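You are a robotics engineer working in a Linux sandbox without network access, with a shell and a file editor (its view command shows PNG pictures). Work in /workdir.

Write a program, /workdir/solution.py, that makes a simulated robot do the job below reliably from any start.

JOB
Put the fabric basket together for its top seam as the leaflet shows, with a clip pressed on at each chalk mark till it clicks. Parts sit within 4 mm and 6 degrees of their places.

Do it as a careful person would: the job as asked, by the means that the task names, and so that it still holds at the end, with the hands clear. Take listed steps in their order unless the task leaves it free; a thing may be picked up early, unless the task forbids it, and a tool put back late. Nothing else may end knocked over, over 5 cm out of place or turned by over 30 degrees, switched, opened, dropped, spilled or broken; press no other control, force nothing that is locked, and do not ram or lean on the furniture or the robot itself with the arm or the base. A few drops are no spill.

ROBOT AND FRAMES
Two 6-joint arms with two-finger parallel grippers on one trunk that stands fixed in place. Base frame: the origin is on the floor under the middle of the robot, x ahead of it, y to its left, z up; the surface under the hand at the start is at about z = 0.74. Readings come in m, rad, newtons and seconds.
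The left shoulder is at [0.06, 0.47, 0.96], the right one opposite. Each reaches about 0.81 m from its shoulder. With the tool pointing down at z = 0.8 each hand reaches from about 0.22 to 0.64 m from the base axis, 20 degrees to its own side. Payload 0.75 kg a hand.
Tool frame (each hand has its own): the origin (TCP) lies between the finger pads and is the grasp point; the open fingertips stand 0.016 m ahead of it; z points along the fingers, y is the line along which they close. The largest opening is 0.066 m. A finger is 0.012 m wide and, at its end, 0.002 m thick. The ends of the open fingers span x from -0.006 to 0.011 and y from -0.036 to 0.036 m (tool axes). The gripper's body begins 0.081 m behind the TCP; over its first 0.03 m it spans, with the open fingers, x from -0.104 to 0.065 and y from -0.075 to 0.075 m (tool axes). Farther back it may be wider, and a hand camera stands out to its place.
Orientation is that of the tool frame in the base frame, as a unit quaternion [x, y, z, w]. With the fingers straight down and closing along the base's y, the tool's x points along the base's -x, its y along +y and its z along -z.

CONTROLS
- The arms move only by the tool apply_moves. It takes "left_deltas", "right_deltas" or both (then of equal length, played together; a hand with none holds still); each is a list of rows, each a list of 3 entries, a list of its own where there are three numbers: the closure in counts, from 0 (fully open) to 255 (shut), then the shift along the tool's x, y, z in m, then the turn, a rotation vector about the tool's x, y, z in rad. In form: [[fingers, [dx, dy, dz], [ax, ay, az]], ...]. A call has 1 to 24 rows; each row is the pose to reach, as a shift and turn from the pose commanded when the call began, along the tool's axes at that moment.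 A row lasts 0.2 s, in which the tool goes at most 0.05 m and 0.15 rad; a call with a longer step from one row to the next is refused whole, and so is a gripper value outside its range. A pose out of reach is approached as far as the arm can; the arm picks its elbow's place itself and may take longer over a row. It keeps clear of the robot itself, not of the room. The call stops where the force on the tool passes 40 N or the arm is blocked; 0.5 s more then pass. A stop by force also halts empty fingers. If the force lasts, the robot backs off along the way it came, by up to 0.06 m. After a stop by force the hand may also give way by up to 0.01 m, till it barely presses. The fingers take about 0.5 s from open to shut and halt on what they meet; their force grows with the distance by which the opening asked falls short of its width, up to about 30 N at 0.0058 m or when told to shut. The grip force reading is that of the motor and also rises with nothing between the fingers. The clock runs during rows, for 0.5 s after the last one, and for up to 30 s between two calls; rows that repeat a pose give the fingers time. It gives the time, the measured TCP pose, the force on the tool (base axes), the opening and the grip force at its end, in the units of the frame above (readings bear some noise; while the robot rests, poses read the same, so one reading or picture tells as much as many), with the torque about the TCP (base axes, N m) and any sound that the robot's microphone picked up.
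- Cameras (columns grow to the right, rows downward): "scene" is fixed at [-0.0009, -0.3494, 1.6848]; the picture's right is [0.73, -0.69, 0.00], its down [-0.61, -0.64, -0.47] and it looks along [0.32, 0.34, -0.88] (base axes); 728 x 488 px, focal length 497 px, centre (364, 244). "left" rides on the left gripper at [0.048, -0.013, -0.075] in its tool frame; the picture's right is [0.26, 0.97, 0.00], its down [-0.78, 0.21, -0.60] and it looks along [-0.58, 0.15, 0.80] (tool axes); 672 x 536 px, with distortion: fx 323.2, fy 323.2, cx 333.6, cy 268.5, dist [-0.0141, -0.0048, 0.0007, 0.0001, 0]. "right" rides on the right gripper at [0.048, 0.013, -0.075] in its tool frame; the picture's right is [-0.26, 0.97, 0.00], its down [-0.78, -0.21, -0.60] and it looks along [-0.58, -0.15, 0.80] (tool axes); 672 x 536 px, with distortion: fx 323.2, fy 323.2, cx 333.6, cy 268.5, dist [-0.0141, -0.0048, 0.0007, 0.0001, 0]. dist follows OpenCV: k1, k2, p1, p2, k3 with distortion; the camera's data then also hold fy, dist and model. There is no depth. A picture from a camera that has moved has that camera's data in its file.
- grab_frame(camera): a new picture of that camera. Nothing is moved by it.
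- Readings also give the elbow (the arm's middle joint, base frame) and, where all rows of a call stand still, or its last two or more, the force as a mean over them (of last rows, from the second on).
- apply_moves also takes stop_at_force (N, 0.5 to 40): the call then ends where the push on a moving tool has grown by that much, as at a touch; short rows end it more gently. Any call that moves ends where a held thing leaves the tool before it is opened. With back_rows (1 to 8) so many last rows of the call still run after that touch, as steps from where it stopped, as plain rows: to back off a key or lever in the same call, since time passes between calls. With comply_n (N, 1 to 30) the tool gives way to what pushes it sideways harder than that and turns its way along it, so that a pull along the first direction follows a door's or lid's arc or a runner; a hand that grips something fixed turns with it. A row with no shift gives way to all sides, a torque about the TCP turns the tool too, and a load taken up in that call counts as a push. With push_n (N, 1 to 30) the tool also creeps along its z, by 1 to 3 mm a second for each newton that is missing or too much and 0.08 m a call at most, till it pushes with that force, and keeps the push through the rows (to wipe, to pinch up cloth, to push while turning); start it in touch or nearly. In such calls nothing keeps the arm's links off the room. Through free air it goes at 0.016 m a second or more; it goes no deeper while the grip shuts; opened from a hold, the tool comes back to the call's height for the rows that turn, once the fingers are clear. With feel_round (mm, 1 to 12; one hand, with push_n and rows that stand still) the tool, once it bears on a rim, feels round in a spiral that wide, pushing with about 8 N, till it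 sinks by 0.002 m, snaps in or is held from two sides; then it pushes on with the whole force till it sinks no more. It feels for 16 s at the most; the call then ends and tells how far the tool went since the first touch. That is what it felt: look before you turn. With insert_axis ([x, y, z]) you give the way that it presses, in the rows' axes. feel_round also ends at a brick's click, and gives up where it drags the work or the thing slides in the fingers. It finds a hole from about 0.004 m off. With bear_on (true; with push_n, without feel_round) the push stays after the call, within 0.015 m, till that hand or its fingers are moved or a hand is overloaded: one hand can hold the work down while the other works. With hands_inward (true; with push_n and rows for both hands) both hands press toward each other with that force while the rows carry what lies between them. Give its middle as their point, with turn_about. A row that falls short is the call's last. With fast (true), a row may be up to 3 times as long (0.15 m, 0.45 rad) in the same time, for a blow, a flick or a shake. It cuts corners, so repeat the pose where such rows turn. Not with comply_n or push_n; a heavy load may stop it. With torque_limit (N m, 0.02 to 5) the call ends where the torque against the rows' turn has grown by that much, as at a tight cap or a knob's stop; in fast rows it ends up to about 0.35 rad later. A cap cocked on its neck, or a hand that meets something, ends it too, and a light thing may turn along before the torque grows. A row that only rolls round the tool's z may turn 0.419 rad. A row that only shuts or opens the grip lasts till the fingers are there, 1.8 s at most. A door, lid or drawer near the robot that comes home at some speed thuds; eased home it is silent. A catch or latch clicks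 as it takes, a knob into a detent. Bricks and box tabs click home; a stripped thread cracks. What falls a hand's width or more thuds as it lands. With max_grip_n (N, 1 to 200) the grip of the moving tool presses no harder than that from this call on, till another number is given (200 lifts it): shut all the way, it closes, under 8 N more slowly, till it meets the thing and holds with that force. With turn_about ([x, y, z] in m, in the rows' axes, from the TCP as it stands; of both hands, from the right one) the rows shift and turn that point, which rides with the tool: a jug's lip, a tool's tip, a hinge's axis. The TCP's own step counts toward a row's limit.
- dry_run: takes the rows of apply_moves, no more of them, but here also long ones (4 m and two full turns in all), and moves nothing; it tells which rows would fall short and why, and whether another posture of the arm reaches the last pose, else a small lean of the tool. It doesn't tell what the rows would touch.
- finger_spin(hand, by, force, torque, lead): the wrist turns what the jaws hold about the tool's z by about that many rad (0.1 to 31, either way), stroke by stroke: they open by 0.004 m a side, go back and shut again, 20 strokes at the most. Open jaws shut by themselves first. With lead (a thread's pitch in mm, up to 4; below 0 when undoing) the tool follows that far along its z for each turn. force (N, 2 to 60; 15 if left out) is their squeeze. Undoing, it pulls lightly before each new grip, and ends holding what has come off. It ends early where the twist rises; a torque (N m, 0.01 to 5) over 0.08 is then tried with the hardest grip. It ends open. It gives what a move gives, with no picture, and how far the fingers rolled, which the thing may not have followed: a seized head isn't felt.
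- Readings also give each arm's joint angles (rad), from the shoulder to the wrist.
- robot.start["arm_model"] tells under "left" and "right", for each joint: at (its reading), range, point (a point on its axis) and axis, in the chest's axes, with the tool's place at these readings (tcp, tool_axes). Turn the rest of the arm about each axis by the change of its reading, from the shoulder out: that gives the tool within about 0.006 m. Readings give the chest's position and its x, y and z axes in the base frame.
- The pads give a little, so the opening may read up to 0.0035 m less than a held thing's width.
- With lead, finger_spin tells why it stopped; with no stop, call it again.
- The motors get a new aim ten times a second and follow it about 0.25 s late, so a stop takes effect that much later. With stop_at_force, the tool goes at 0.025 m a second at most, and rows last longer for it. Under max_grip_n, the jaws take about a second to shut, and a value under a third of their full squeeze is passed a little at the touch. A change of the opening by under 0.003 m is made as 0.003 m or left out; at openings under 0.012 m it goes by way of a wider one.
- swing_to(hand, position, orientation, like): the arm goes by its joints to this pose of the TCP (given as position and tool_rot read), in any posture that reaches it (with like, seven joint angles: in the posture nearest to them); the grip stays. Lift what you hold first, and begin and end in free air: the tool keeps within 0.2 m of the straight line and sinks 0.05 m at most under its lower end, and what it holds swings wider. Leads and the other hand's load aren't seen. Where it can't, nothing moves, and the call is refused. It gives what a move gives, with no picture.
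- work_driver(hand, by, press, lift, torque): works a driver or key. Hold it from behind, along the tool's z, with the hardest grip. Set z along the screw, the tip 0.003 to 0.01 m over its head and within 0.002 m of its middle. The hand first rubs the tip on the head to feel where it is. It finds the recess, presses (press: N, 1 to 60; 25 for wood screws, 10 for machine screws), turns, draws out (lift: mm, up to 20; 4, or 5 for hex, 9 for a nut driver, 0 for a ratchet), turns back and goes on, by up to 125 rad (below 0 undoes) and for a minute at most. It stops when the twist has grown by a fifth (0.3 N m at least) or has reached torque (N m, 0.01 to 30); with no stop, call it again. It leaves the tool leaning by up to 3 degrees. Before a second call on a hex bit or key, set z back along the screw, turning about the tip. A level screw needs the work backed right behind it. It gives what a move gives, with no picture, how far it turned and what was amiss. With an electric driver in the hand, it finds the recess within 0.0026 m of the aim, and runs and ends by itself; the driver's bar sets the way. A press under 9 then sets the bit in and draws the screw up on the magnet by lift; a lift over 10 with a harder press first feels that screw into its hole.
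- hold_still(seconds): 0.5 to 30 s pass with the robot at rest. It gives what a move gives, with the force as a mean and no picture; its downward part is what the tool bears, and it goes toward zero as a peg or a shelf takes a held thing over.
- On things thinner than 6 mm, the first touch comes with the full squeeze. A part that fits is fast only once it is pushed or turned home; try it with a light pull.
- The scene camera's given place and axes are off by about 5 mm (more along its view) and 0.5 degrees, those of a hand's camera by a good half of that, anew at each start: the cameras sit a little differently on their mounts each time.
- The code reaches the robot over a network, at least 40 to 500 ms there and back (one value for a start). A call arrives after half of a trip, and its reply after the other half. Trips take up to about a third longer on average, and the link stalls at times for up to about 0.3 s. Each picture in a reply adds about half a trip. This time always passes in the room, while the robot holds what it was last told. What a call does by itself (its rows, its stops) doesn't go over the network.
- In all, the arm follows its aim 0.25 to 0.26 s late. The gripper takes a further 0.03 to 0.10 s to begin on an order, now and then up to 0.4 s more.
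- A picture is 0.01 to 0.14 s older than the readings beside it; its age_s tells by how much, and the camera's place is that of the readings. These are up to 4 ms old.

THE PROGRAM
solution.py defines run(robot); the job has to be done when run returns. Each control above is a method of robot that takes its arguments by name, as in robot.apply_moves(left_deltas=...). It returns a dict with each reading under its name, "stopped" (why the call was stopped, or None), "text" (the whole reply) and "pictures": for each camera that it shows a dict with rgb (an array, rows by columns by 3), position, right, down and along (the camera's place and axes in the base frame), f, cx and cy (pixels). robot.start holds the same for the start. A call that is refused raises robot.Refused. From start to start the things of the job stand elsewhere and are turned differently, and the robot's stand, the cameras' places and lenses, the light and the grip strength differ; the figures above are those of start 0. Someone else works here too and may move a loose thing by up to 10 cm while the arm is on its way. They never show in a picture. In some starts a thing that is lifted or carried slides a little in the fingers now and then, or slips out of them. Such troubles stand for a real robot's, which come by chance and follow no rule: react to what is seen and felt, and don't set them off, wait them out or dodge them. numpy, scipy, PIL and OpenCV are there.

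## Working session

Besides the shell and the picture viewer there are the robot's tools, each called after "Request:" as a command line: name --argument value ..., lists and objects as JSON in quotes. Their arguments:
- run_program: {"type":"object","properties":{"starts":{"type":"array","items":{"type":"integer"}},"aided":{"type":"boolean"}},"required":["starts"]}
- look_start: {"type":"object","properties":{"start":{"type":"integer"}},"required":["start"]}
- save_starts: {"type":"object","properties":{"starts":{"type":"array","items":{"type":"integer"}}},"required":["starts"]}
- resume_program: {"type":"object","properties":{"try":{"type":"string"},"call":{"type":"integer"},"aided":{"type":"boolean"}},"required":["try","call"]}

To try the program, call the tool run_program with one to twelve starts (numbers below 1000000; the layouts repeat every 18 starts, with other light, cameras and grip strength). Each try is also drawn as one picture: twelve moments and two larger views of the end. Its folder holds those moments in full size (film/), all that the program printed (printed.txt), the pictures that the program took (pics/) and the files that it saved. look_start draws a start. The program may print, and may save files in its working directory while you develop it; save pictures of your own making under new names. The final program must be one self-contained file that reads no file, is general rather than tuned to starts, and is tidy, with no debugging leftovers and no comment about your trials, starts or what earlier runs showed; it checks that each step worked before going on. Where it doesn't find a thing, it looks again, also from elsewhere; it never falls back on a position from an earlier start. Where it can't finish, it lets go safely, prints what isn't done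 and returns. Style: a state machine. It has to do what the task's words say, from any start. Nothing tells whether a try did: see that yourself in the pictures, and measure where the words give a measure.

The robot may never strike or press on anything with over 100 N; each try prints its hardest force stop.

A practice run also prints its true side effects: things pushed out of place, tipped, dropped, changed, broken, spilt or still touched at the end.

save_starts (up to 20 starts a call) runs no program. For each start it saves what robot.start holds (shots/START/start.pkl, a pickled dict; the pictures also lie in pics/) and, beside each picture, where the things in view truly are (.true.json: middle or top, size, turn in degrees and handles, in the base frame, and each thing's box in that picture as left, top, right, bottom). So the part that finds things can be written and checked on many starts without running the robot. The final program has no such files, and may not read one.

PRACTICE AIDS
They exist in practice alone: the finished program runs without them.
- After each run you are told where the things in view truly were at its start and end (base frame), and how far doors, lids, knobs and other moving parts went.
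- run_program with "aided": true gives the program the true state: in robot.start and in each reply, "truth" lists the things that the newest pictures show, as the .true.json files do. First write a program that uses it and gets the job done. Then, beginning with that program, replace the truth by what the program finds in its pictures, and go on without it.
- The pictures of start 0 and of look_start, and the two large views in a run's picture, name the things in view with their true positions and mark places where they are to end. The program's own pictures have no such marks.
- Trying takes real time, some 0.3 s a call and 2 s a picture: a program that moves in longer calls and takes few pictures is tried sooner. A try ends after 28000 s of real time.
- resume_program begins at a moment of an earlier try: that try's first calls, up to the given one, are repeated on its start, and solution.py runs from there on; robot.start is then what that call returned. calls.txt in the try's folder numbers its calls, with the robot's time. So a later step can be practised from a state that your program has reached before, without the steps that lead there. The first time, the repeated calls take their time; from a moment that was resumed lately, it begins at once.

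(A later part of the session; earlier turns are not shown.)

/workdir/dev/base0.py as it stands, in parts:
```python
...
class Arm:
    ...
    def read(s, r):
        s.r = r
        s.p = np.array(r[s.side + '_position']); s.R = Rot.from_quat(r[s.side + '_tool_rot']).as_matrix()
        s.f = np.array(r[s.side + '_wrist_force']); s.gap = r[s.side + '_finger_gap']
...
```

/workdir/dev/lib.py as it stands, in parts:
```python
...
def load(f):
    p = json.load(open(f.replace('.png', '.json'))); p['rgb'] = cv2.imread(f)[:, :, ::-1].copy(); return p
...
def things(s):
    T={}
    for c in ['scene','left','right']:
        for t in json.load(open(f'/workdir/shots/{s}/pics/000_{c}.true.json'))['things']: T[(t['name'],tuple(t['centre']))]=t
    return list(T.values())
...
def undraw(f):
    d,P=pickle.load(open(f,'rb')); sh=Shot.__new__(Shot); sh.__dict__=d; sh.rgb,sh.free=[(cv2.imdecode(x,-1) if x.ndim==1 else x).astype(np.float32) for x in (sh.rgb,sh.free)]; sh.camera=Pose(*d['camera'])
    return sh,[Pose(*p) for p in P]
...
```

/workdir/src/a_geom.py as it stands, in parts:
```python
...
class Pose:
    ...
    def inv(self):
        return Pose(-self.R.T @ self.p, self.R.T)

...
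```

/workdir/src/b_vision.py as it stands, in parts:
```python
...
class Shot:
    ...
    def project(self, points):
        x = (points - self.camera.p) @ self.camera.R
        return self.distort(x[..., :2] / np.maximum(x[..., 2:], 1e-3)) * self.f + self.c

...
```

```bash
cd /workdir && cat src/g_job.py dev/xlib.py dev/mk.py
```

```text
# ---------------------------------------------------------------- the job

TABLE, MAT, RIM = 0.74, 0.748, 0.1
PARKED = {'left': Pose([0.28, 0.42, 1.02], DOWN), 'right': Pose([0.28, -0.40, 1.02], DOWN)}


class Part:
    """A big thing that is searched by its colour: its model, outer size, level and the least share of a good fit."""

    def __init__(self, name, model, colour, size, level, need):
        self.name, self.model, self.colour, self.size, self.level, self.need = name, model, colour, size, level, need


SHELL_PART = Part('shell', SHELL, 'deep red', (0.19, 0.14, 0.1), TABLE, 0.75)
LINED_PART = Part('shell', LINED, 'deep red', (0.19, 0.14, 0.1), TABLE, 0.6)
BASKET_PART = Part('shell', BASKET, 'deep red', (0.19, 0.14, 0.1), TABLE, 0.6)
LINING_PART = Part('lining', LINING, 'stripes', (0.18, 0.13, 0.096), MAT, 0.72)
PAD_PART = Part('pad', PAD, 'deep red', (0.167, 0.117, 0.004), MAT, 0.75)
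RACK_PART = Part('rack', RACK, 'felt', (0.28, 0.28, 0.008), TABLE, 0.58)


class Sheet:
    """A stiffener or handle: where it waits in the rack, and its wall and final level in the basket."""

    def __init__(self, name, model, length, height, slot, along, wall, level):
        self.name, self.model, self.length, self.height, self.wall, self.level = name, model, length, height, wall, level
        self.in_rack = flat(slot / 1000, along, 0.008, np.pi / 2)


def sheets():
    long_walls = [flat(0, s * 0.06525, 0) for s in (1, -1)]
    short_walls = [flat(s * 0.09025, 0, 0, np.pi / 2) for s in (1, -1)]
    return ([Sheet('long stiffener', LONG_CARD, 0.154, 0.092, x, 0.062, w, 0.004) for x, w in zip(SLOTS[1:], long_walls)]
            + [Sheet('short stiffener', SHORT_CARD, 0.104, 0.058, x, -0.09, w, 0.004) for x, w in zip(SLOTS[1:], short_walls)]
            + [Sheet('handle', HANDLE, 0.104, 0.102, SLOTS[0], y, w, 0.062) for y, w in zip((-0.072, 0.072), short_walls)])


HALF_TURN = flat(0, 0, 0, np.pi)


def pinch(point, yaw, tilt):
    """A tool pose on an upright wall that runs along yaw; the camera is ahead and the fingers lean ahead by tilt."""
    return Pose(point, rz(yaw) @ ry(-tilt) @ rz(np.pi) @ DOWN)


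def wall_grips(half_x, half_y, z, tilts):
    """Grips on the middle of a box's walls, least tilted first."""
    return [pinch(rz(a) @ [r, 0, 0] + [0, 0, z], a + b, rad(t)) for t in tilts
            for a, r in zip(rad([0, 180, 90, 270]), (half_x, half_x, half_y, half_y)) for b in rad([90, -90])]


class Job:
    """The states of the job are the methods that return the name of the next state."""

    def __init__(self, robot):
        self.left, self.right = Arm(robot, 'left'), Arm(robot, 'right')
        for arm in (self.left, self.right):
            arm.learn_mount(robot.start['pictures'][arm.side])
        self.place = {'shell': flat(0.45, 0.05, TABLE), 'lining': flat(0.5, 0.38, MAT),
                      'pad': flat(0.38, 0.38, MAT), 'rack': flat(0.44, -0.23, TABLE)}
        self.sheets = sheets()
        self.held, self.target = None, None

    # ------------------------------------------------------------ finding

    def locate(self, arm, part, distance=0.27, swing=0, slant=25, others=()):
        """Fits a standing part where it was last seen; else searches around, also from other sides."""
        guess = self.place[part.name]
        spread = (0.01, 0.01, 0.004, 0.015, 0.015, 0.06) if len(arm.sightings) > 2 else (0.02, 0.02, 0.015, 0.05, 0.05, 0.1)
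        aim, far = guess.p, distance
        for attempt in range(8):
            shot = arm.look_at(aim * [1, 1, 0] + [0, 0, part.level + part.size[2] / 2], far, swing, slant)
            fit = fit_outline(shot, part.model, guess, spread, (25, 12, 5), others)
            if fit.share < part.need:
                starts = [p * flat(0, 0, 0, a) for p in search_box([shot], part.colour, part.size, part.level, aim, 0.22)
                          for a in (0, -0.15, 0.15)]
                if part is RACK_PART:
                    starts = [flat(*p.p, wrap(p.yaw, np.pi / 2)) for p in starts]
                fit = max((fit_outline(shot, part.model, p, spread, (25, 12, 5), others) for p in starts),
                          key=lambda f: f.share * (f.count > 60))
            log('  locate', part.name, attempt, f'{fit.share:.2f}', fit.count, pp(fit.pose))  #D
            draw(shot, [fit], part.name)  #D
            if fit.share >= part.need and fit.count > 60:
                guess = flat(*fit.pose.p[:2], part.level, fit.pose.yaw)
                if far == distance and np.linalg.norm((guess.p - aim)[:2]) < 0.04:
                    self.place[part.name] = fit.pose
                    return shot, fit.pose
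                aim, far = guess.p, distance
            else:
                swing += (50, -100)[attempt % 2]
                aim, far = guess.p + 0.08 * (attempt > 1) * rz(2.1 * attempt)[0], 0.38
        raise Setback(f'the {part.name} is not found')

    def calibrate(self, arm, part, views):
        """Learns the arm's joint offsets from several views of one part."""
        name = len(arm.sightings)
        for distance, swing, slant in views:
            before = self.place[part.name]
            shot, pose = self.locate(arm, part, distance, swing, slant)
            if len(arm.sightings) > 2 and pose.apart(before)[0] > 0.012:
                name = len(arm.sightings)
            pose = arm.learn(shot, pose, part.level, part.size[2], name)
            self.place[part.name] = flat(*pose.p[:2], part.level, pose.yaw)
            log('  learn', pp(pose), np.degrees(arm.offset))  #D

    def in_hand(self, arm, shot, model, spread, others=()):
        """Fits the held part, which can only slide and turn between the pads."""
        return fit_outline(shot, model, arm.now * self.held, spread, (14, 6), others, pivot=self.held.inv().p)

    def park(self, arm):
        arm.travel(PARKED[arm.side])

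    # ------------------------------------------------------------ states

    def survey(self):
        self.calibrate(self.right, RACK_PART, ((0.33, -30, 25), (0.3, 50, 30), (0.3, -90, 25), (0.24, -10, 45)))
        self.park(self.right)
        self.calibrate(self.left, SHELL_PART, ((0.3, 0, 30), (0.27, 60, 25), (0.27, -50, 25), (0.22, 20, 45)))
        return 'take_lining'

    def take_lining(self):
        arm, shell = self.left, self.place['shell']
        _, lining = self.locate(arm, LINING_PART, 0.25)
        options = [(hold, shell * flip) for hold in wall_grips(0.0873, 0.0623, 0.088, (0, 12, -12, 24, -24, 35, -35))
                   for flip in (Pose(), HALF_TURN)]
        hold, _ = next((h, t) for h, t in options if arm.leeway(
            lining * h, (lining * h).shifted(0, 0, 0.11), (t * h).shifted(0, 0, 0.135), t * h) > 0.04)
        self.target = _
        arm.fingers(0.035)
        arm.travel((lining * hold).shifted(0, 0, 0.05))
        arm.arrive(lining * hold, rise=0.03)
        arm.fingers(0)
        self.held = arm.now.inv() * lining
        log('  hold', pv(hold), pv(self.held * hold), arm.gap)  #D
        arm.line(arm.goal.shifted(0, 0, 0.03), step=0.008)
        shot = arm.look()
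        fit = self.in_hand(arm, shot, LINING, (0.002, 0.002, 0.002, 0.02, 0.02, 0.01))
        log('  in hand', fit.share, fit.count, pv((arm.now * self.held).inv() * fit.pose))  #D
        draw(shot, [fit], 'held')  #D
        return 'put_lining'

    def put_lining(self):
        arm, hold = self.left, self.held.inv()
        over = self.target.shifted(0, 0, 0.107)
        arm.travel((over * hold).shifted(0, 0, 0.02), 0.96, 0.02)
        shot = arm.look()
        fit = self.in_hand(arm, shot, LINING, (0.002, 0.002, 0.002, 0.02, 0.02, 0.01))
        shell = fit_outline(shot, SHELL, self.target, (0.004, 0.004, 0.002, 0.01, 0.01, 0.02), (10, 5), [(LINING, fit.pose)])
        log('  in hand', fit.share, fit.count, pv((arm.now * self.held).inv() * fit.pose), shell.share, shell.count, pv(self.target.inv() * shell.pose))  #D
        draw(shot, [fit, shell], 'over')  #D
        arm.arrive(over * hold, self.held.p)
        arm.line(self.target.shifted(0, 0, 0.085) * hold, step=0.002)
        arm.line(self.target.shifted(0, 0, 0.034) * hold, step=0.005)
        arm.fingers(0.026)
        arm.line(arm.goal.shifted(0, 0, 0.06))
        arm.fingers(OPEN)
        self.locate(arm, LINED_PART, 0.24)
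        return 'take_pad'

    def take_pad(self):
        arm, shell = self.left, self.place['shell']
        shell = flat(*shell.p[:2], TABLE, shell.yaw)
        _, pad = self.locate(arm, PAD_PART, 0.22)
        pad = flat(*pad.p, pad.yaw)
        options = [(pinch([0, 0, 0.034] - 0.004 * UP, a, rad(t)), shell * flip) for t in (0, 10, -10, 20, -20)
                   for a in (0, np.pi) for flip in (Pose(), HALF_TURN)]
        hold, self.target = next((h, t) for h, t in options if arm.leeway(
            pad * h, (pad * h).shifted(0, 0, 0.12), (t * h).shifted(0, 0, 0.135), t * h) > 0.02)
        arm.fingers(0.035)
        arm.travel((pad * hold).shifted(0, 0, 0.05))
        arm.arrive(pad * hold, rise=0.03)
        arm.fingers(0)
        self.held = arm.now.inv() * pad
        log('  hold', pv(hold), pv(self.held * hold), arm.gap)  #D
        arm.line(arm.goal.shifted(0, 0, 0.03), step=0.008)
        shot = arm.look()
        fit = self.in_hand(arm, shot, PAD, (0.002, 0.002, 0.002, 0.02, 0.03, 0.02))
        log('  in hand', fit.share, fit.count, pv((arm.now * self.held).inv() * fit.pose))  #D
        draw(shot, [fit], 'held')  #D
        return 'put_pad'

    def put_pad(self):
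        arm, hold = self.left, self.held.inv()
        over = self.target.shifted(0, 0, 0.105)
        arm.travel((over * hold).shifted(0, 0, 0.02), 0.91, 0.02)
        shot = arm.look()
        fit = self.in_hand(arm, shot, PAD, (0.002, 0.002, 0.002, 0.02, 0.03, 0.02), [(LINED, self.target)])
        shell = fit_outline(shot, LINED, self.target, (0.004, 0.004, 0.002, 0.01, 0.01, 0.02), (10, 5), [(PAD, fit.pose)])
        log('  in hand', fit.share, fit.count, pv((arm.now * self.held).inv() * fit.pose), shell.share, shell.count, pv(self.target.inv() * shell.pose))  #D
        draw(shot, [fit, shell], 'over')  #D
        arm.arrive(over * hold, self.held.p)
        arm.line(self.target.shifted(0, 0, 0.085) * hold, step=0.002)
        arm.line(self.target.shifted(0, 0, 0.025) * hold, step=0.005)
        arm.fingers(0.026)
        arm.line(arm.goal.shifted(0, 0, 0.1), step=0.015)
        arm.fingers(OPEN)
        self.locate(arm, BASKET_PART, 0.24)
        self.park(arm)
        return 'take_basket'

    def take_basket(self):
        arm, rack = self.right, self.place['rack']
        _, basket = self.locate(arm, BASKET_PART, 0.25, slant=40)
        basket = flat(*basket.p[:2], TABLE, basket.yaw)
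        bench = flat(rack.p[0] + 0.03, rack.p[1] - 0.265, TABLE)
        options = [(hold, bench * flip) for hold in wall_grips(0.0905, 0.0655, 0.09, (0, 12, -12, 20, -20, 28, -28, 35, -35, 42, -42))
                   for flip in (Pose(), HALF_TURN)]
        hold, self.target = next((h, t) for h, t in options if arm.leeway(
            basket * h, (basket * h).shifted(0, 0, 0.135), (t * h).shifted(0, 0, 0.135), t * h) > 0.02)
        arm.fingers(0.04)
        arm.travel((basket * hold).shifted(0, 0, 0.06))
        arm.arrive(basket * hold, rise=0.035)
        arm.fingers(0)
        self.held = arm.now.inv() * basket
        log('  hold', pv(hold), pv(self.held * hold), arm.gap)  #D
        arm.line(arm.goal.shifted(0, 0, 0.04), step=0.008)
        shot = arm.look()
        fit = self.in_hand(arm, shot, BASKET, (0.002, 0.002, 0.002, 0.03, 0.03, 0.02))
        log('  in hand', fit.share, fit.count, pv((arm.now * self.held).inv() * fit.pose))  #D
        draw(shot, [fit], 'held')  #D
        return 'put_basket'

    def put_basket(self):
        arm, hold = self.right, self.held.inv()
        arm.travel(self.target.shifted(0, 0, 0.025) * hold, 0.99, 0.02)
        arm.line(self.target.shifted(0, 0, -0.002) * hold, step=0.004)
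        arm.fingers(0.04)
        arm.line(arm.goal.shifted(0, 0, 0.06))
        arm.fingers(OPEN)
        self.place['shell'] = self.target
        self.calibrate(arm, BASKET_PART, ((0.24, 0, 25), (0.22, 80, 25), (0.22, -80, 25)))
        return 'take_sheet'

    def sheet_plan(self, sheet, pose):
        """A grip from which the camera sees the sheet's leading corner, and the place in the wall to go with it."""
        arm, best = self.right, None
        for tilt in (0, 10, 20, 28, 35):
            lead = 0.036 + 0.0028 * tilt * (sheet.height + 0.085) / 0.177
            along = 0.0 if sheet.model is HANDLE else max(sheet.length / 2 - lead, 0.02 - sheet.length / 2)
            hold = pinch([along, 0, sheet.height - 0.003], 0, rad(tilt))
            for start in (pose, pose * HALF_TURN):
                for wall in (sheet.wall, sheet.wall * HALF_TURN):
                    end = self.place['shell'] * wall * Pose([0, 0, RIM])
                    room = arm.leeway(start * hold, (start * hold).shifted(0, 0, 0.04), end * hold, (end * hold).shifted(0, 0, 0.03))
                    merit = min(room, 0.25) - 0.004 * tilt
                    if room > -0.04 and (best is None or merit > best[0]):
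                        best = merit, start, hold, wall
        if best is None:
            raise Blocked('out of reach')
        return best[1:]

    def take_sheet(self):
        arm, sheet = self.right, self.sheets[0]
        rack = self.place['rack']
        pose = rack * sheet.in_rack
        shot = arm.look_at(pose([0, 0, 0.7 * sheet.height]), 0.22, 0, 30)
        waiting = [(s.model, rack * s.in_rack) for s in self.sheets[1:]]
        fit = fit_outline(shot, sheet.model, pose, (0.004, 0.001, 0.001, 0.03, 0.005, 0.01), (14, 6), waiting + [(RACK, rack)], pivot=(0, 0, 0.01))
        log('  sheet', fit.share, fit.count, pv(pose.inv() * fit.pose))  #D
        draw(shot, [fit], 'sheet')  #D
        pose, hold, self.target = self.sheet_plan(sheet, fit.pose)
        arm.fingers(0.03)
        arm.travel((pose * hold).shifted(0, 0, 0.05))
        arm.arrive(pose * hold, rise=0.03)
        arm.fingers(0)
        got = pose.inv() * arm.now
        self.held = Pose(got.p * [1, 0, 1], ry(turn_of(got.R @ hold.R.T)[1]) @ hold.R).inv()
        log('  hold', pv(hold), pv(got.inv() * hold), arm.gap)  #D
        arm.line(arm.goal.shifted(0, 0, 0.04), step=0.008)
        return 'put_sheet'

    def sheet_and_basket(self, sheet):
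        arm = self.right
        shot = arm.look()
        basket = fit_outline(shot, BASKET, self.place['shell'], (0.004, 0.004, 0.002, 0.01, 0.01, 0.02), (10, 5), [(sheet.model, arm.now * self.held)])
        fit = self.in_hand(arm, shot, sheet.model, (0.002, 0.0004, 0.002, 0.008, 0.03, 0.006), [(BASKET, basket.pose)])
        log('  sheet', f'{fit.share:.2f}', fit.count, pv((arm.now * self.held).inv() * fit.pose), 'basket', f'{basket.share:.2f}', basket.count, pv(self.place['shell'].inv() * basket.pose))  #D
        log('   rel', pv((basket.pose * self.target).inv() * fit.pose * Pose([sheet.length / 2, 0, 0])), arm.force)  #D
        draw(shot, [fit, basket], 'over')  #D
        return fit, basket

    def put_sheet(self):
        arm, sheet = self.right, self.sheets[0]
        corner = Pose([sheet.length / 2, 0, 0])

        def tool(wall, back, height, tilt):
            return wall * Pose([sheet.length / 2 - back, 0, RIM + height], ry(rad(tilt))) * corner.inv() * self.held.inv()

        wall = self.place['shell'] * self.target
        arm.travel(tool(wall, 0.004, 0.02, 5), 0.99 if sheet.model is HANDLE else 0.97, 0.025)
        fit, basket = self.sheet_and_basket(sheet)
        for _ in range(4):
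            self.held, wall = arm.now.inv() * fit.pose, basket.pose * self.target
            arm.arrive(tool(wall, 0.004, 0.003, 5), (self.held * corner).p, 0.0004, np.diag([0.25, 1, 0.25]) @ wall.R.T, tries=5)
            fit, basket = self.sheet_and_basket(sheet)
            if abs(((basket.pose * self.target).inv() * fit.pose * corner).p[1]) < 0.0005:
                break
        arm.line(arm.goal.shifted(0, 0, -0.008), step=0.001)
        self.sheet_and_basket(sheet)
        arm.line(tool(wall, 0.0, -0.006, 5), tool(wall, -0.001, -0.02, 4), step=0.002)
        self.sheet_and_basket(sheet)
        depth = min(sheet.height - 0.024, RIM - sheet.level - 0.002)
        arm.line(tool(wall, 0.0, -0.026, 0), tool(wall, 0.0, -depth, 0), step=0.003)
        self.sheet_and_basket(sheet)
        arm.fingers(0.03)
        arm.line(arm.goal.shifted(0, 0, 0.05))
        arm.fingers(OPEN)
        _, pose = self.locate(arm, BASKET_PART, 0.24)
        self.place['shell'] = flat(*pose.p[:2], TABLE, pose.yaw)
        tell('stiff', 'handle', 'shell')  #D
        self.sheets.pop(0)
        return 'take_sheet' if self.sheets else 'end'


def run(robot):
    job, state = dev_job(robot)  #D
    while state != 'end':
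        checkpoint(job, state)  #D
        state = getattr(job, state)()


import pickle, time
np.set_printoptions(precision=2, suppress=True, linewidth=200)
def pp(T): return f"{T.p*1000} yaw {np.degrees(T.yaw):.1f} lean {np.degrees(T.R[:2,2])}"
def pv(T): return f"{T.p*1000} rot {np.degrees(turn_of(T.R))}"
class Counting:
    def __init__(s, robot, n=0): s.r, s.n, s.start, s.Refused, s.last = robot, n, robot.start, robot.Refused, robot.start
    def __getattr__(s, k):
        f = getattr(s.r, k)
        def g(**a):
            s.n += 1; r = f(**a); s.last = r if 'time_s' in r else s.last
            if 'truth' in r and r.get('pictures'): DEV['truth'] = r['truth']
            t = r.get('text', '')
            if r.get('stopped') or 'sound' in t.lower(): log('   ##', r.get('stopped'), [l for l in t.split('\n') if 'sound' in l.lower()])
            return r
        return g
DEV = {'robot': None, 'truth': [], 'n': 0, 'log': None}
def log(*a):
    if DEV['log'] is None: DEV['log'] = open('log.txt', 'w')
    print(f"[{DEV['robot'].n if DEV['robot'] else 0}]", *a, file=DEV['log'], flush=True)
def draw(shot, fits, name, k=1.5):
    im = cv2.resize(np.clip(shot.rgb[:, :, ::-1], 0, 255).astype(np.uint8), None, fx=k, fy=k, interpolation=cv2.INTER_CUBIC)
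    for f in fits:
        if not hasattr(f, 'debug'): continue
        for a, g in zip(f.debug[0], f.debug[2]):
            cv2.circle(im, tuple(((a + 0.5) * k * 16 - 8).astype(int).tolist()), 16, (0, 255, 0) if g else (255, 0, 255), -1, cv2.LINE_AA, 4)
    n = DEV['robot'].n if DEV['robot'] else 0
    cv2.imwrite(f'd{n:04d}_{name}.jpg', im)
    d = dict(shot.__dict__, camera=(shot.camera.p, shot.camera.R), read=None, maps={}, rgb=cv2.imencode('.png', np.clip(shot.rgb, 0, 255).astype(np.uint8))[1], free=cv2.imencode('.png', shot.free.astype(np.uint8))[1])
    d = {k: v for k, v in d.items() if not isinstance(v, Pose)}
    pickle.dump((d, [(f.pose.p, f.pose.R) for f in fits]), open(f'd{n:04d}_{name}.pkl', 'wb'))
def tell(*names):
    for t in DEV['truth']:
        if any(n in t['name'] for n in names): log('   TRUE', t['name'], t['centre'], t['yaw'], t['tilt'], t['foot_top_z'])
def freeze(x):
    for k, v in globals().items():
        if v is x and k.isupper() and not isinstance(x, (int, float, str, bool, type(None), tuple, np.ndarray)): return ('@g', k)
    if isinstance(x, Counting): return ('@r',)
    if isinstance(x, Shot): return None
    if type(x) is dict: return ('@d', [(freeze(k), freeze(v)) for k, v in x.items()])
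    if type(x) in (list, tuple): return ('@l' if type(x) is list else '@t', [freeze(v) for v in x])
    if type(x).__name__ in globals() and hasattr(x, '__dict__') and type(x).__module__ == Pose.__module__: return ('@o', type(x).__name__, {k: freeze(v) for k, v in x.__dict__.items() if k not in ('reply', 'debug')})
    return x
def thaw(x):
    if type(x) is not tuple: return x
    if x[0] == '@g': return globals()[x[1]]
    if x[0] == '@r': return DEV['robot']
    if x[0] == '@d': return {thaw(k): thaw(v) for k, v in x[1]}
    if x[0] in ('@l', '@t'): return (list if x[0] == '@l' else tuple)(thaw(v) for v in x[1])
    o = object.__new__(globals()[x[1]]); o.__dict__.update({k: thaw(v) for k, v in x[2].items()}); return o
def checkpoint(job, state):
    log('STATE', state, f"t={DEV['robot'].last.get('time_s',0):.0f}")
    pickle.dump(DEV.get('moves'), open('moves.pkl', 'wb'))
    pickle.dump((freeze(job), state), open(f"c{DEV['robot'].n:04d}_{state}.ck", 'wb'))
RESUME = None
def dev_job(robot):
    if not RESUME:
        DEV['robot'] = Counting(robot); return Job(DEV['robot']), 'survey'
    DEV['robot'] = Counting(robot, RESUME[1]); j, state = pickle.loads(RESUME[0]); job = thaw(j)
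    for a in (job.left, job.right): a.take(robot.start)
    return job, RESUME[2] or state
#!/usr/bin/env python3
"""mk.py [final] | [resume RUN CALL [STATE]] [extra.py]"""
import sys, glob, re, ast
a=sys.argv[1:]; src=''.join(open(f).read() for f in sorted(glob.glob('/workdir/src/*.py')))
if a[:1]==['final']:
    src=''.join(l for l in src.splitlines(True) if not l.rstrip().endswith('#D'))
else:
    src+=open('/workdir/dev/xlib.py').read()
    for f in a:
        if f.endswith('.py'): src+=open(f).read()
    a=[x for x in a if not x.endswith('.py')]
    if a[:1]==['resume']:
        f=sorted(glob.glob(f'/workdir/runs/{a[1]}/c{int(a[2]):04d}_*.ck'))[0]; print(f)
        src+=f"\nRESUME=({open(f,'rb').read()!r},{int(a[2])},{(a[3] if len(a)>3 else None)!r})\n"
ast.parse(src); open('/workdir/solution.py','w').write(src); print(src.count('\n'),'lines')
```

```bash
cd /workdir && cat dev/lib.py dev/mont.py && ls runs runs/015_start0 | head -150 && ls shots shots/0 && cat runs/015_start0/printed.txt | head -50
```

```text
import json, glob, pickle, sys, os, time
for _f in sorted(glob.glob('/workdir/src/*.py')): exec(compile(open(_f).read(), _f, 'exec'))
np.set_printoptions(precision=2, suppress=True, linewidth=220)
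sys.path.insert(0,'/workdir/dev')
from mont import mont
def load(f):
    p = json.load(open(f.replace('.png', '.json'))); p['rgb'] = cv2.imread(f)[:, :, ::-1].copy(); return p
def draw(shot, fit, k=2, crop=True, pad=25):
    im = cv2.resize(shot.rgb[:, :, ::-1].astype(np.uint8), None, fx=k, fy=k, interpolation=cv2.INTER_CUBIC)
    fits = fit if isinstance(fit, list) else [fit]; allp=[]
    for f in fits:
        if not hasattr(f, 'debug'): continue
        now, goal, good = f.debug[:3]; allp.append(now)
        for a, g in zip(now, good):
            cv2.circle(im, tuple(((a + 0.5) * k * 16 - 8).astype(int).tolist()), 18, (0, 255, 0) if g else (255, 0, 255), -1, cv2.LINE_AA, 4)
    if crop and allp:
        now=np.vstack(allp); lo = np.maximum((now.min(0) - pad) * k, 0).astype(int); hi = ((now.max(0) + pad) * k).astype(int)
        im = im[lo[1]:hi[1], lo[0]:hi[0]]
    return im
def tile(ims, out='/workdir/v/a.png', cols=3, size=(620,500), rot=True):
    o=[]
    for i in ims:
        s=min(size[0]/i.shape[1],size[1]/i.shape[0]); o.append(cv2.resize(i,None,fx=s,fy=s,interpolation=cv2.INTER_AREA if s<1 else cv2.INTER_CUBIC))
    mont(o,out,cols,1.0,rot)
def things(s):
    T={}
    for c in ['scene','left','right']:
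        for t in json.load(open(f'/workdir/shots/{s}/pics/000_{c}.true.json'))['things']: T[(t['name'],tuple(t['centre']))]=t
    return list(T.values())
def true_pose(t): return flat(t['centre'][0],t['centre'][1],t['foot_top_z'][0],rad(t['yaw']))
def pp(T): return f"{T.p*1000} yaw {np.degrees(T.yaw):.1f} lean {np.degrees(T.R[:2,2])}"
def mounted(f, side, mt, gap=0.066):
    p=load(f); sh=Shot(p); tool=sh.read*camera_mount(side).inv(); sh.camera=tool*mt; hide_fingers(sh,tool,gap); return sh
def best_fit(shot,model,T,prior=(0.015,)*3+(0.04,)*3,others=()):
    return fit_outline(shot,model,T,prior,(30,14,6),others=others)
def refine(make,x,steps,shots,its=3):
    x=np.array(x,float)
    def cost(x,keep=False):
        m=make(*x); c=[]
        for s in shots:
            f=fit_outline(s[0],m,s[1],(0.03,)*3+(0.1,)*3,reaches=())
            c.append(np.mean(np.minimum(f.debug[4]**2,2.5)))
            if keep: s[1]=f.pose
        return np.mean(c)
    cost(x,True); c0=cost(x,True); print(c0)
    for it in range(its):
        for i,st in enumerate(steps):
            if not st: continue
            e=np.eye(len(x))[i]*st; a,b=cost(x-e),cost(x+e); cur=a+b-2*c0
            t=np.clip((a-b)/(2*cur),-2,2) if cur>0 else np.sign(a-b)
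            c=cost(x+t*e)
            if c<c0: x=x+t*e; c0=c
        c0=cost(x,True); print(x,c0,flush=True)
    return x
def undraw(f):
    d,P=pickle.load(open(f,'rb')); sh=Shot.__new__(Shot); sh.__dict__=d; sh.rgb,sh.free=[(cv2.imdecode(x,-1) if x.ndim==1 else x).astype(np.float32) for x in (sh.rgb,sh.free)]; sh.camera=Pose(*d['camera'])
    return sh,[Pose(*p) for p in P]
def rectify(shot,T,xr,yr,z,k=16,plane='xy',grid=5):
    xs=np.arange(xr[0],xr[1],1/k); ys=np.arange(yr[1],yr[0],-1/k); X,Y=np.meshgrid(xs,ys); Z=np.full_like(X,z)
    P=np.stack({'xy':[X,Y,Z],'xz':[X,Z,Y],'yz':[Z,X,Y]}[plane],-1)/1000
    at=shot.project(T(P)).astype(np.float32)
    im=cv2.remap(shot.rgb[:,:,::-1].astype(np.uint8),at,None,cv2.INTER_CUBIC); im=((im/255.)**0.75*255).astype(np.uint8)
    for x in range(int(np.ceil(xr[0])),int(xr[1])):
        u=int((x-xr[0])*k); cv2.line(im,(u,0),(u,12 if x%grid==0 else 5),(0,255,255))
        if x%grid==0: cv2.putText(im,str(x),(u-10,26),0,0.4,(0,255,255)); 
    for y in range(int(np.ceil(yr[0])),int(yr[1])):
        v=int((yr[1]-y)*k); cv2.line(im,(0,v),(12 if y%grid==0 else 5,v),(0,255,255))
        if y%grid==0: cv2.putText(im,str(y),(14,v+4),0,0.4,(0,255,255))
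    for x in range(int(np.ceil(xr[0])),int(xr[1])):
        for y in range(int(np.ceil(yr[0])),int(yr[1])):
            if x%grid==0 and y%grid==0: cv2.circle(im,(int((x-xr[0])*k),int((yr[1]-y)*k)),1,(0,255,255),-1)
    return im

OFF={'right':rad([0,-0.24,0.82,-1.88,0.15,-1.91]),'left':rad([0,0.2,-0.3,-1.4,-1.24,-0.45])}
def calibrated(f,gap=0.066):
    side='left' if 'left' in f else 'right'
    mt=Pose(*pickle.load(open('/workdir/dev/mount.pkl','rb'))[0,side])
    sh=Shot(load(f)); tool=sh.read*camera_mount(side).inv(); tool=pose_at(side,joints_for(side,tool)+OFF[side]); sh.camera=tool*mt; hide_fingers(sh,tool,gap); return sh

def log(*a): print(*a)
def pv(T): return f"{T.p*1000} rot {np.degrees(turn_of(T.R))}"
import cv2,sys,numpy as np
def mont(fs,out,cols=2,scale=1.0,rot=True,label=True,crop=None):
    ims=[]
    for f in fs:
        i=cv2.imread(f) if isinstance(f,str) else f
        if crop: i=i[crop[1]:crop[3],crop[0]:crop[2]]
        if rot and not (isinstance(f,str) and 'scene' in f): i=cv2.rotate(i,cv2.ROTATE_180)
        i=cv2.resize(i,None,fx=scale,fy=scale,interpolation=cv2.INTER_CUBIC if scale>1 else cv2.INTER_AREA)
        if label and isinstance(f,str): cv2.putText(i,f.split('/')[-1][:-4],(5,18),0,0.55,(0,255,255),2)
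        ims.append(i)
    H=max(i.shape[0] for i in ims);W=max(i.shape[1] for i in ims)
    rows=(len(ims)+cols-1)//cols
    M=np.zeros((H*rows,W*cols,3),np.uint8)
    for k,i in enumerate(ims): M[k//cols*H:k//cols*H+i.shape[0],k%cols*W:k%cols*W+i.shape[1]]=i
    cv2.imwrite(out,M)
if __name__=='__main__':
    import argparse
    a=argparse.ArgumentParser();a.add_argument('fs',nargs='+');a.add_argument('-c',type=int,default=2);a.add_argument('-s',type=float,default=1);a.add_argument('-o',default='v/a.png');a.add_argument('-n',action='store_true');a.add_argument('--crop',default=None)
    a=a.parse_args();mont(a.fs,a.o,a.c,a.s,not a.n,crop=[int(x) for x in a.crop.split(',')] if a.crop else None)
runs:
002_start5
003_start0
004_start0
005_start0
006_start0
007_start0
007_start10
007_start14
007_start3
008_start0
009_start0
010_start0
011_start0
012_start0
013_start1
013_start11
013_start12
013_start13
013_start15
013_start2
013_start4
013_start5
013_start6
013_start7
013_start8
013_start9
014_start0
015_start0
016_start18
016_start21
016_start28

runs/015_start0:
c0000_survey.ck
c0021_take_lining.ck
c0031_put_lining.ck
c0043_take_pad.ck
c0055_put_pad.ck
c0068_take_basket.ck
c0076_put_basket.ck
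c0090_take_sheet.ck
c0099_put_sheet.ck
c0123_take_sheet.ck
c0131_put_sheet.ck
c0147_take_sheet.ck
c0156_put_sheet.ck
c0172_take_sheet.ck
c0181_put_sheet.ck
c0208_take_sheet.ck
c0216_put_sheet.ck
c0235_take_sheet.ck
c0244_put_sheet.ck
calls.txt
d0002_rack.jpg
d0002_rack.pkl
d0004_rack.jpg
d0004_rack.pkl
d0006_rack.jpg
d0006_rack.pkl
d0009_rack.jpg
d0009_rack.pkl
d0012_rack.jpg
d0012_rack.pkl
d0015_shell.jpg
d0015_shell.pkl
d0017_shell.jpg
d0017_shell.pkl
d0019_shell.jpg
d0019_shell.pkl
d0021_shell.jpg
d0021_shell.pkl
d0023_lining.jpg
d0023_lining.pkl
d0031_held.jpg
d0031_held.pkl
d0033_over.jpg
d0033_over.pkl
d0043_shell.jpg
d0043_shell.pkl
d0045_pad.jpg
d0045_pad.pkl
d0047_pad.jpg
d0047_pad.pkl
d0055_held.jpg
d0055_held.pkl
d0057_over.jpg
d0057_over.pkl
d0067_shell.jpg
d0067_shell.pkl
d0070_shell.jpg
d0070_shell.pkl
d0076_held.jpg
d0076_held.pkl
d0085_shell.jpg
d0085_shell.pkl
d0087_shell.jpg
d0087_shell.pkl
d0090_shell.jpg
d0090_shell.pkl
d0093_sheet.jpg
d0093_sheet.pkl
d0102_over.jpg
d0102_over.pkl
d0108_over.jpg
d0108_over.pkl
d0110_over.jpg
d0110_over.pkl
d0112_over.jpg
d0112_over.pkl
d0114_over.jpg
d0114_over.pkl
d0116_over.jpg
d0116_over.pkl
d0118_over.jpg
d0118_over.pkl
d0123_shell.jpg
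d0123_shell.pkl
d0125_sheet.jpg
d0125_sheet.pkl
d0133_over.jpg
d0133_over.pkl
d0136_over.jpg
d0136_over.pkl
d0138_over.jpg
d0138_over.pkl
d0140_over.jpg
d0140_over.pkl
d0142_over.jpg
d0142_over.pkl
d0147_shell.jpg
d0147_shell.pkl
d0149_sheet.jpg
d0149_sheet.pkl
d0158_over.jpg
d0158_over.pkl
d0161_over.jpg
d0161_over.pkl
d0163_over.jpg
d0163_over.pkl
d0165_over.jpg
d0165_over.pkl
d0167_over.jpg
d0167_over.pkl
d0172_shell.jpg
d0172_shell.pkl
d0174_sheet.jpg
d0174_sheet.pkl
d0183_over.jpg
d0183_over.pkl
shots:
0
1
10
11
12
13
14
15
16
17
2
3
4
5
6
7
8
9

shots/0:
pics
start.pkl
```

View /workdir/start0/pics/000_scene.png

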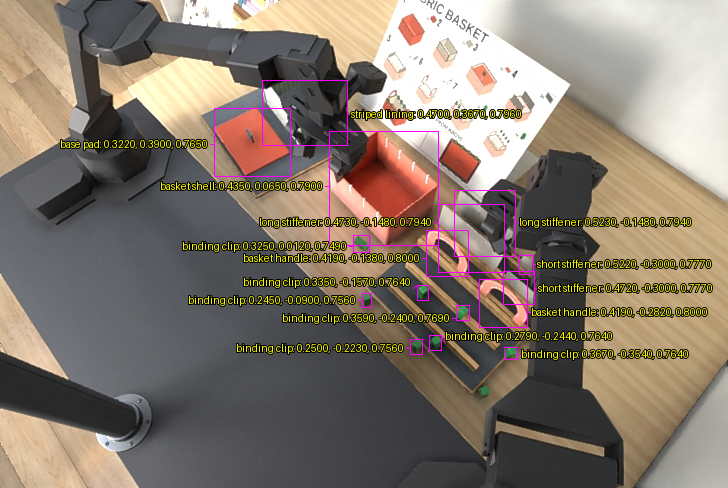

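```bash
cd /workdir && cat > dev/t30.py <<'E'
exec(open('/workdir/dev/lib.py').read())
for s in range(18):
    T=things(s)
    h=[t for t in T if 'handle' in t['name']]; sh=[t for t in T if 'shell' in t['name']]
    hx=np.mean([t['centre'][0] for t in h]) if h else np.nan; hy=np.mean([t['centre'][1] for t in h]) if h else np.nan
    print(s,'rack',round(hx-0.012,3),round(hy,3),len(h),'shell',sh[0]['centre'][:2] if sh else None, sh[0]['yaw'] if sh else None)
    print('    ', ' | '.join(f"{t['centre'][0]*1000:.0f},{t['centre'][1]*1000:.0f} z{t['foot_top_z'][0]*1000-740:.0f} t{t['tilt']:.0f} y{t['yaw']:.0f}" for t in T if 'clip' in t['name']))
E
python3 dev/t30.py; python3 -c "
import json;print(json.load(open('/workdir/shots/0/pics/000_scene.true.json'))['things'][-1])"; tail -30 runs/015_start0/log.txt; ls runs/015_start0 | grep -v '^[cd]0'
```

```text
0 rack 0.407 -0.21 2 shell [0.435, 0.065] -92.0
     325,12 z-2 t99 y-173 | 335,-157 z8 t0 y87 | 359,-240 z13 t0 y-90 | 367,-354 z8 t0 y47 | 245,-90 z0 t0 y-21 | 250,-223 z0 t0 y94 | 279,-244 z8 t0 y-5
1 rack 0.407 -0.21 2 shell [0.415, 0.081] -77.0
     391,-85 z8 t0 y34 | 359,-180 z13 t0 y-90 | 359,-240 z13 t0 y-90 | 386,-314 z8 t0 y15 | 338,-126 z8 t0 y-26 | 317,-210 z8 t0 y-76 | 299,-240 z13 t0 y-90
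2 rack 0.457 -0.26 2 shell [0.48, 0.038] -73.0
     380,-143 z8 t0 y-95 | 409,-230 z13 t0 y-90 | 409,-290 z13 t0 y-90 | 375,-361 z8 t0 y151 | 322,-127 z8 t0 y158 | 319,-228 z8 t0 y-168 | 292,-294 z-2 t99 y-92
3 rack 0.407 -0.21 2 shell [0.44, 0.083] -84.0
     433,-39 z0 t90 y-86 | 376,-163 z8 t0 y92 | 359,-240 z13 t0 y-90 | 393,-305 z8 t0 y-20 | 296,-15 z0 t90 y164 | 325,-196 z8 t0 y14 | 279,-213 z8 t0 y-127
4 rack 0.507 -0.21 2 shell [0.496, 0.075] -76.0
     460,-78 z8 t0 y-126 | 459,-180 z13 t0 y-90 | 459,-240 z13 t0 y-90 | 439,-270 z8 t0 y-6 | 333,-74 z0 t0 y-166 | 419,-150 z8 t0 y92 | 376,-198 z8 t0 y-93
5 rack 0.507 -0.21 2 shell [0.488, 0.072] -96.0
     419,-41 z-2 t99 y-8 | 415,-158 z8 t0 y161 | 459,-240 z13 t0 y-90 | 400,-346 z8 t0 y162 | 344,-44 z0 t0 y-108 | 339,-182 z0 t0 y92 | 380,-206 z8 t0 y-1
6 rack 0.507 -0.21 2 shell [0.507, 0.08] -90.0
     510,-43 z0 t0 y-77 | 480,-132 z8 t0 y-98 | 459,-240 z13 t0 y-90 | 436,-310 z8 t0 y20 | 430,-19 z-1 t96 y3 | 343,-172 z-2 t99 y-60 | 366,-219 z8 t0 y135
7 rack 0.407 -0.21 2 shell [0.428, 0.07] -85.0
     359,-120 z13 t0 y-90 | 338,-159 z8 t0 y-159 | 359,-240 z13 t0 y-90 | 327,-346 z8 t0 y-47 | 299,-120 z13 t0 y-90 | 277,-205 z8 t0 y118 | 299,-240 z13 t0 y-90
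8 rack 0.407 -0.21 2 shell [0.435, 0.094] -72.0
     379,-68 z8 t0 y139 | 343,-174 z8 t0 y75 | 359,-240 z13 t0 y-90 | 393,-342 z8 t0 y18 | 248,-77 z0 t0 y-175 | 282,-139 z8 t0 y-35 | 282,-300 z8 t0 y-69
9 rack 0.457 -0.26 2 shell [0.463, 0.027] -116.0
     443,-162 z8 t0 y172 | 390,-253 z8 t0 y-162 | 409,-290 z13 t0 y-90 | 394,-359 z8 t0 y-43 | 291,-162 z0 t0 y-22 | 299,-273 z0 t0 y156 | 368,-319 z8 t0 y-168
10 rack 0.457 -0.21 2 shell [0.45, 0.069] -91.0
     443,-105 z8 t0 y-166 | 433,-154 z8 t0 y112 | 409,-240 z13 t0 y-90 | 395,-345 z8 t0 y13 | 344,-72 z8 t0 y3 | 285,-149 z0 t0 y101 | 291,-276 z0 t0 y-72
11 rack 0.407 -0.21 2 shell [0.435, 0.081] -88.0
     393,-52 z0 t0 y-82 | 334,-207 z8 t0 y109 | 359,-240 z13 t0 y-90 | 314,-275 z8 t0 y-136 | 268,-43 z0 t0 y0 | 283,-175 z8 t0 y117 | 278,-237 z8 t0 y10
12 rack 0.407 -0.21 2 shell [0.411, 0.062] -94.0
     443,-75 z8 t0 y-93 | 359,-180 z13 t0 y-90 | 359,-240 z13 t0 y-90 | 386,-335 z8 t0 y-76 | 222,-19 z-2 t99 y-137 | 283,-154 z8 t0 y-50 | 325,-216 z8 t0 y61
13 rack 0.457 -0.26 2 shell [0.445, 0.053] -98.0
     372,-136 z8 t0 y142 | 436,-202 z8 t0 y-77 | 409,-290 z13 t0 y-90 | 349,-443 z0 t90 y-76 | 328,-127 z8 t0 y-141 | 325,-242 z8 t0 y32 | 288,-312 z-2 t99 y-86
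14 rack 0.457 -0.26 2 shell [0.482, 0.047] -90.0
     392,-165 z8 t0 y85 | 409,-230 z13 t0 y-90 | 409,-290 z13 t0 y-90 | 492,-349 z8 t0 y76 | 349,-170 z13 t0 y-90 | 325,-227 z8 t0 y145 | 292,-304 z-2 t99 y81
15 rack 0.407 -0.21 2 shell [0.437, 0.062] -99.0
     347,-31 z0 t180 y130 | 342,-139 z8 t0 y77 | 359,-240 z13 t0 y-90 | 392,-294 z8 t0 y-153 | 238,-62 z0 t0 y3 | 236,-134 z0 t0 y114 | 283,-183 z8 t0 y-125
16 rack 0.457 -0.26 2 shell [0.485, 0.013] -77.0
     431,-179 z8 t0 y59 | 379,-242 z8 t0 y93 | 409,-290 z13 t0 y-90 | 409,-350 z13 t0 y-90 | 304,-37 z-2 t99 y-170 | 324,-259 z8 t0 y151 | 316,-326 z8 t0 y172
17 rack 0.457 -0.26 2 shell [0.485, 0.047] -86.0
     423,-90 z0 t0 y-5 | 409,-230 z13 t0 y-90 | 409,-290 z13 t0 y-90 | 409,-350 z13 t0 y-90 | 332,-121 z8 t0 y-142 | 390,-161 z8 t0 y41 | 286,-263 z0 t90 y120
{'name': 'binding clip', 'centre': [0.279, -0.244, 0.764], 'size': [0.014, 0.016, 0.033], 'yaw': -5.0, 'tilt': 0, 'foot_top_z': [0.748, 0.781], 'box': [429, 335, 441, 350]}
[241]       stroke [0.91 1.26 0.58] [11.46 -4.13  1.35]
[242]       stroke [-0.61  0.25 -0.22] [-1.09 -0.24  0.2 ]
[243]   hold [ 0.  0. 99.] rot [180.  -0.   0.] [ 0.25 -0.41 -0.16] rot [-0.15 -0.23 -0.07] 0.0016
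[244] STATE put_sheet t=479
[246]   sheet 0.53 27 [-3.62 -0.01  0.56] rot [-0.06  1.26  0.02] basket 0.94 152 [-0.31  0.27 -0.29] rot [-0.15  0.14 -0.14]
[246]    rel [ 47.12   0.21 121.12] rot [-0.52  5.17  0.15] [ 1.1 -0.6  3.8]
[247]       stroke [-1.04 -0.14  0.01] [-14.63   6.67   3.55]
[248]       stroke [-0.24  0.24 -0.04] [-0.35  0.32 -0.84]
[249]   sheet 0.55 27 [-0.79 -0.24  0.42] rot [-0.15  0.26  0.03] basket 0.95 106 [-0.25  0.56 -0.7 ] rot [-0.07  0.13  0.04]
[249]    rel [ 48.3   -0.55 103.78] rot [-0.25  5.23  0.13] [1.  0.2 3.4]
[250]       stroke [ 0.01 -0.31  0.04] [-0. -0.  0.]
[251]   sheet 0.66 31 [ 0.48  0.09 -0.03] rot [ 0.05 -0.08  0.04] basket 0.95 109 [-0.15  0.48 -0.54] rot [-0.04  0.1  -0.09]
[251]    rel [ 48.36   0.59 102.71] rot [0.09 4.93 0.14] [0.6 0.3 3.2]
[252]       stroke [0.04 0.33 0.01] [ 0.02 -0.06 -0.86]
[253]   sheet 0.67 33 [-0.34 -0.02  0.1 ] rot [-0.01  0.15  0.02] basket 0.93 101 [ 0.14  0.42 -0.18] rot [-0.07  0.01  0.1 ]
[253]    rel [ 47.82  -0.36 102.75] rot [0.09 5.13 0.13] [1.1 0.4 3.2]
[255]   sheet 0.59 27 [-3.04 -0.11  0.57] rot [-0.06  0.92  0.05] basket 0.97 92 [-0.35  0.45 -0.46] rot [-0.02  0.05  0.1 ]
[255]    rel [44.81 -0.76 95.23] rot [0.09 5.84 0.22] [ 0.3 -0.7  3.1]
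[257]   sheet 0.53 20 [-2.11  0.17  0.29] rot [0.05 0.81 0.03] basket 0.97 62 [-0.27  1.45 -0.31] rot [-0.14 -0.15 -0.45]
[257]    rel [46.44 -0.52 79.81] rot [0.21 4.91 0.36] [ 0.9 -0.3  3.1]
[259]   sheet 0.64 23 [-0.38 -0.24 -0.09] rot [-0.06  0.18  0.06] basket 0.97 39 [-0.4   1.38 -0.38] rot [-0.04 -0.08 -0.39]
[259]    rel [49.29 -0.94 65.24] rot [-0.13  0.04  0.58] [-0.5  0.5  7.5]
[264]   locate shell 0 0.80 256 [ 436.1  -479.92  739.37] yaw -1.6 lean [0.14 0.25]
[264]    TRUE basket shell [0.439, -0.474, 0.79] 179.0 0 [0.74, 0.84]
[264]    TRUE long stiffener [0.439, -0.539, 0.79] 179.0 0 [0.744, 0.836]
[264]    TRUE short stiffener [0.349, -0.472, 0.773] -91.0 0 [0.744, 0.802]
[264]    TRUE basket handle [0.349, -0.471, 0.854] -92.0 1 [0.802, 0.906]
[264]    TRUE long stiffener [0.442, -0.409, 0.79] -1.0 0 [0.744, 0.836]
[264]    TRUE short stiffener [0.53, -0.476, 0.773] -91.0 0 [0.744, 0.802]
[264]    TRUE basket handle [0.529, -0.466, 0.87] -91.0 22 [0.802, 0.938]
calls.txt
film
film.png
log.txt
pics
printed.txt
solution.py
```

```bash
cd /workdir && cat dev/x5.py && cat > dev/t31.py <<'E'
exec(open('/workdir/dev/lib.py').read())
ims=[]
for n in (4,6,8):
    sh,P=undraw(f'/workdir/runs/016_start18/d{n:04d}_hand.pkl'); T=P[0]
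    e=T.inv()(sh.camera.p)*1000; print(n,e)
    plane='xz' if abs(e[1])>abs(e[0]) else 'yz'
    k=2.2
    xs=np.arange(-130,130,1/k); zs=np.arange(-220,30,1/k); X,Z=np.meshgrid(xs,zs); O=0*X
    Pp=np.stack([X,O,Z] if plane=='xz' else [O,X,Z],-1)/1000
    im=cv2.remap(sh.rgb[:,:,::-1].astype(np.uint8),sh.project(T(Pp)).astype(np.float32),None,cv2.INTER_CUBIC); im=((im/255.)**0.6*255).astype(np.uint8)
    for x in range(-120,130,20):
        for z in range(-220,30,20): cv2.circle(im,(int((x+130)*k),int((z+220)*k)),1,(0,255,255),-1)
        cv2.putText(im,str(x),(int((x+130)*k)-12,12),0,0.35,(0,0,255))
    for z in range(-200,30,20): cv2.putText(im,str(z),(0,int((z+220)*k)+4),0,0.35,(0,0,255))
    ims.append(im)
cv2.imwrite('v/a.png',np.hstack(ims))
E
python3 dev/t31.py
```

```text
def run(robot):
    job,_=dev_job(robot); L,R=job.left,job.right
    L.travel(Pose([0.36,0.2,1.03],rz(rad(-90))@ry(rad(-55))@DOWN))
    for yaw in (0,90,180-35):
        R.travel(Pose([0.36,-0.12,0.97],rz(rad(yaw))@DOWN)); sh=L.look(); draw(sh,[Fit(R.now)],'hand')
    job.park(L)
    rng=np.random.default_rng(0)
    for k in range(14):
        P=Pose([rng.uniform(0.3,0.58),rng.uniform(-0.52,-0.15),0.9],rz(rng.uniform(-1,1.5))@DOWN)
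        if R.leeway(P,P.shifted(0,0,0.06))<0.03: continue
        R.travel(P.shifted(0,0,0.04),0.9)
        R.line(P,step=0.005); R.line(P.shifted(0,0,0.012),step=0.004); R.line(P.shifted(0,0,0.04),step=0.008)
        R.line(P.shifted(0.02,0.02,0.04)*flat(0,0,0,0.1),step=0.008); R.line(P.shifted(0,0,0.04),step=0.008)
    checkpoint(job,'end')
4 [ 13.58 406.79 -67.24]
6 [-407.06   16.81  -67.45]
8 [-248.53 -322.46  -66.84]
```

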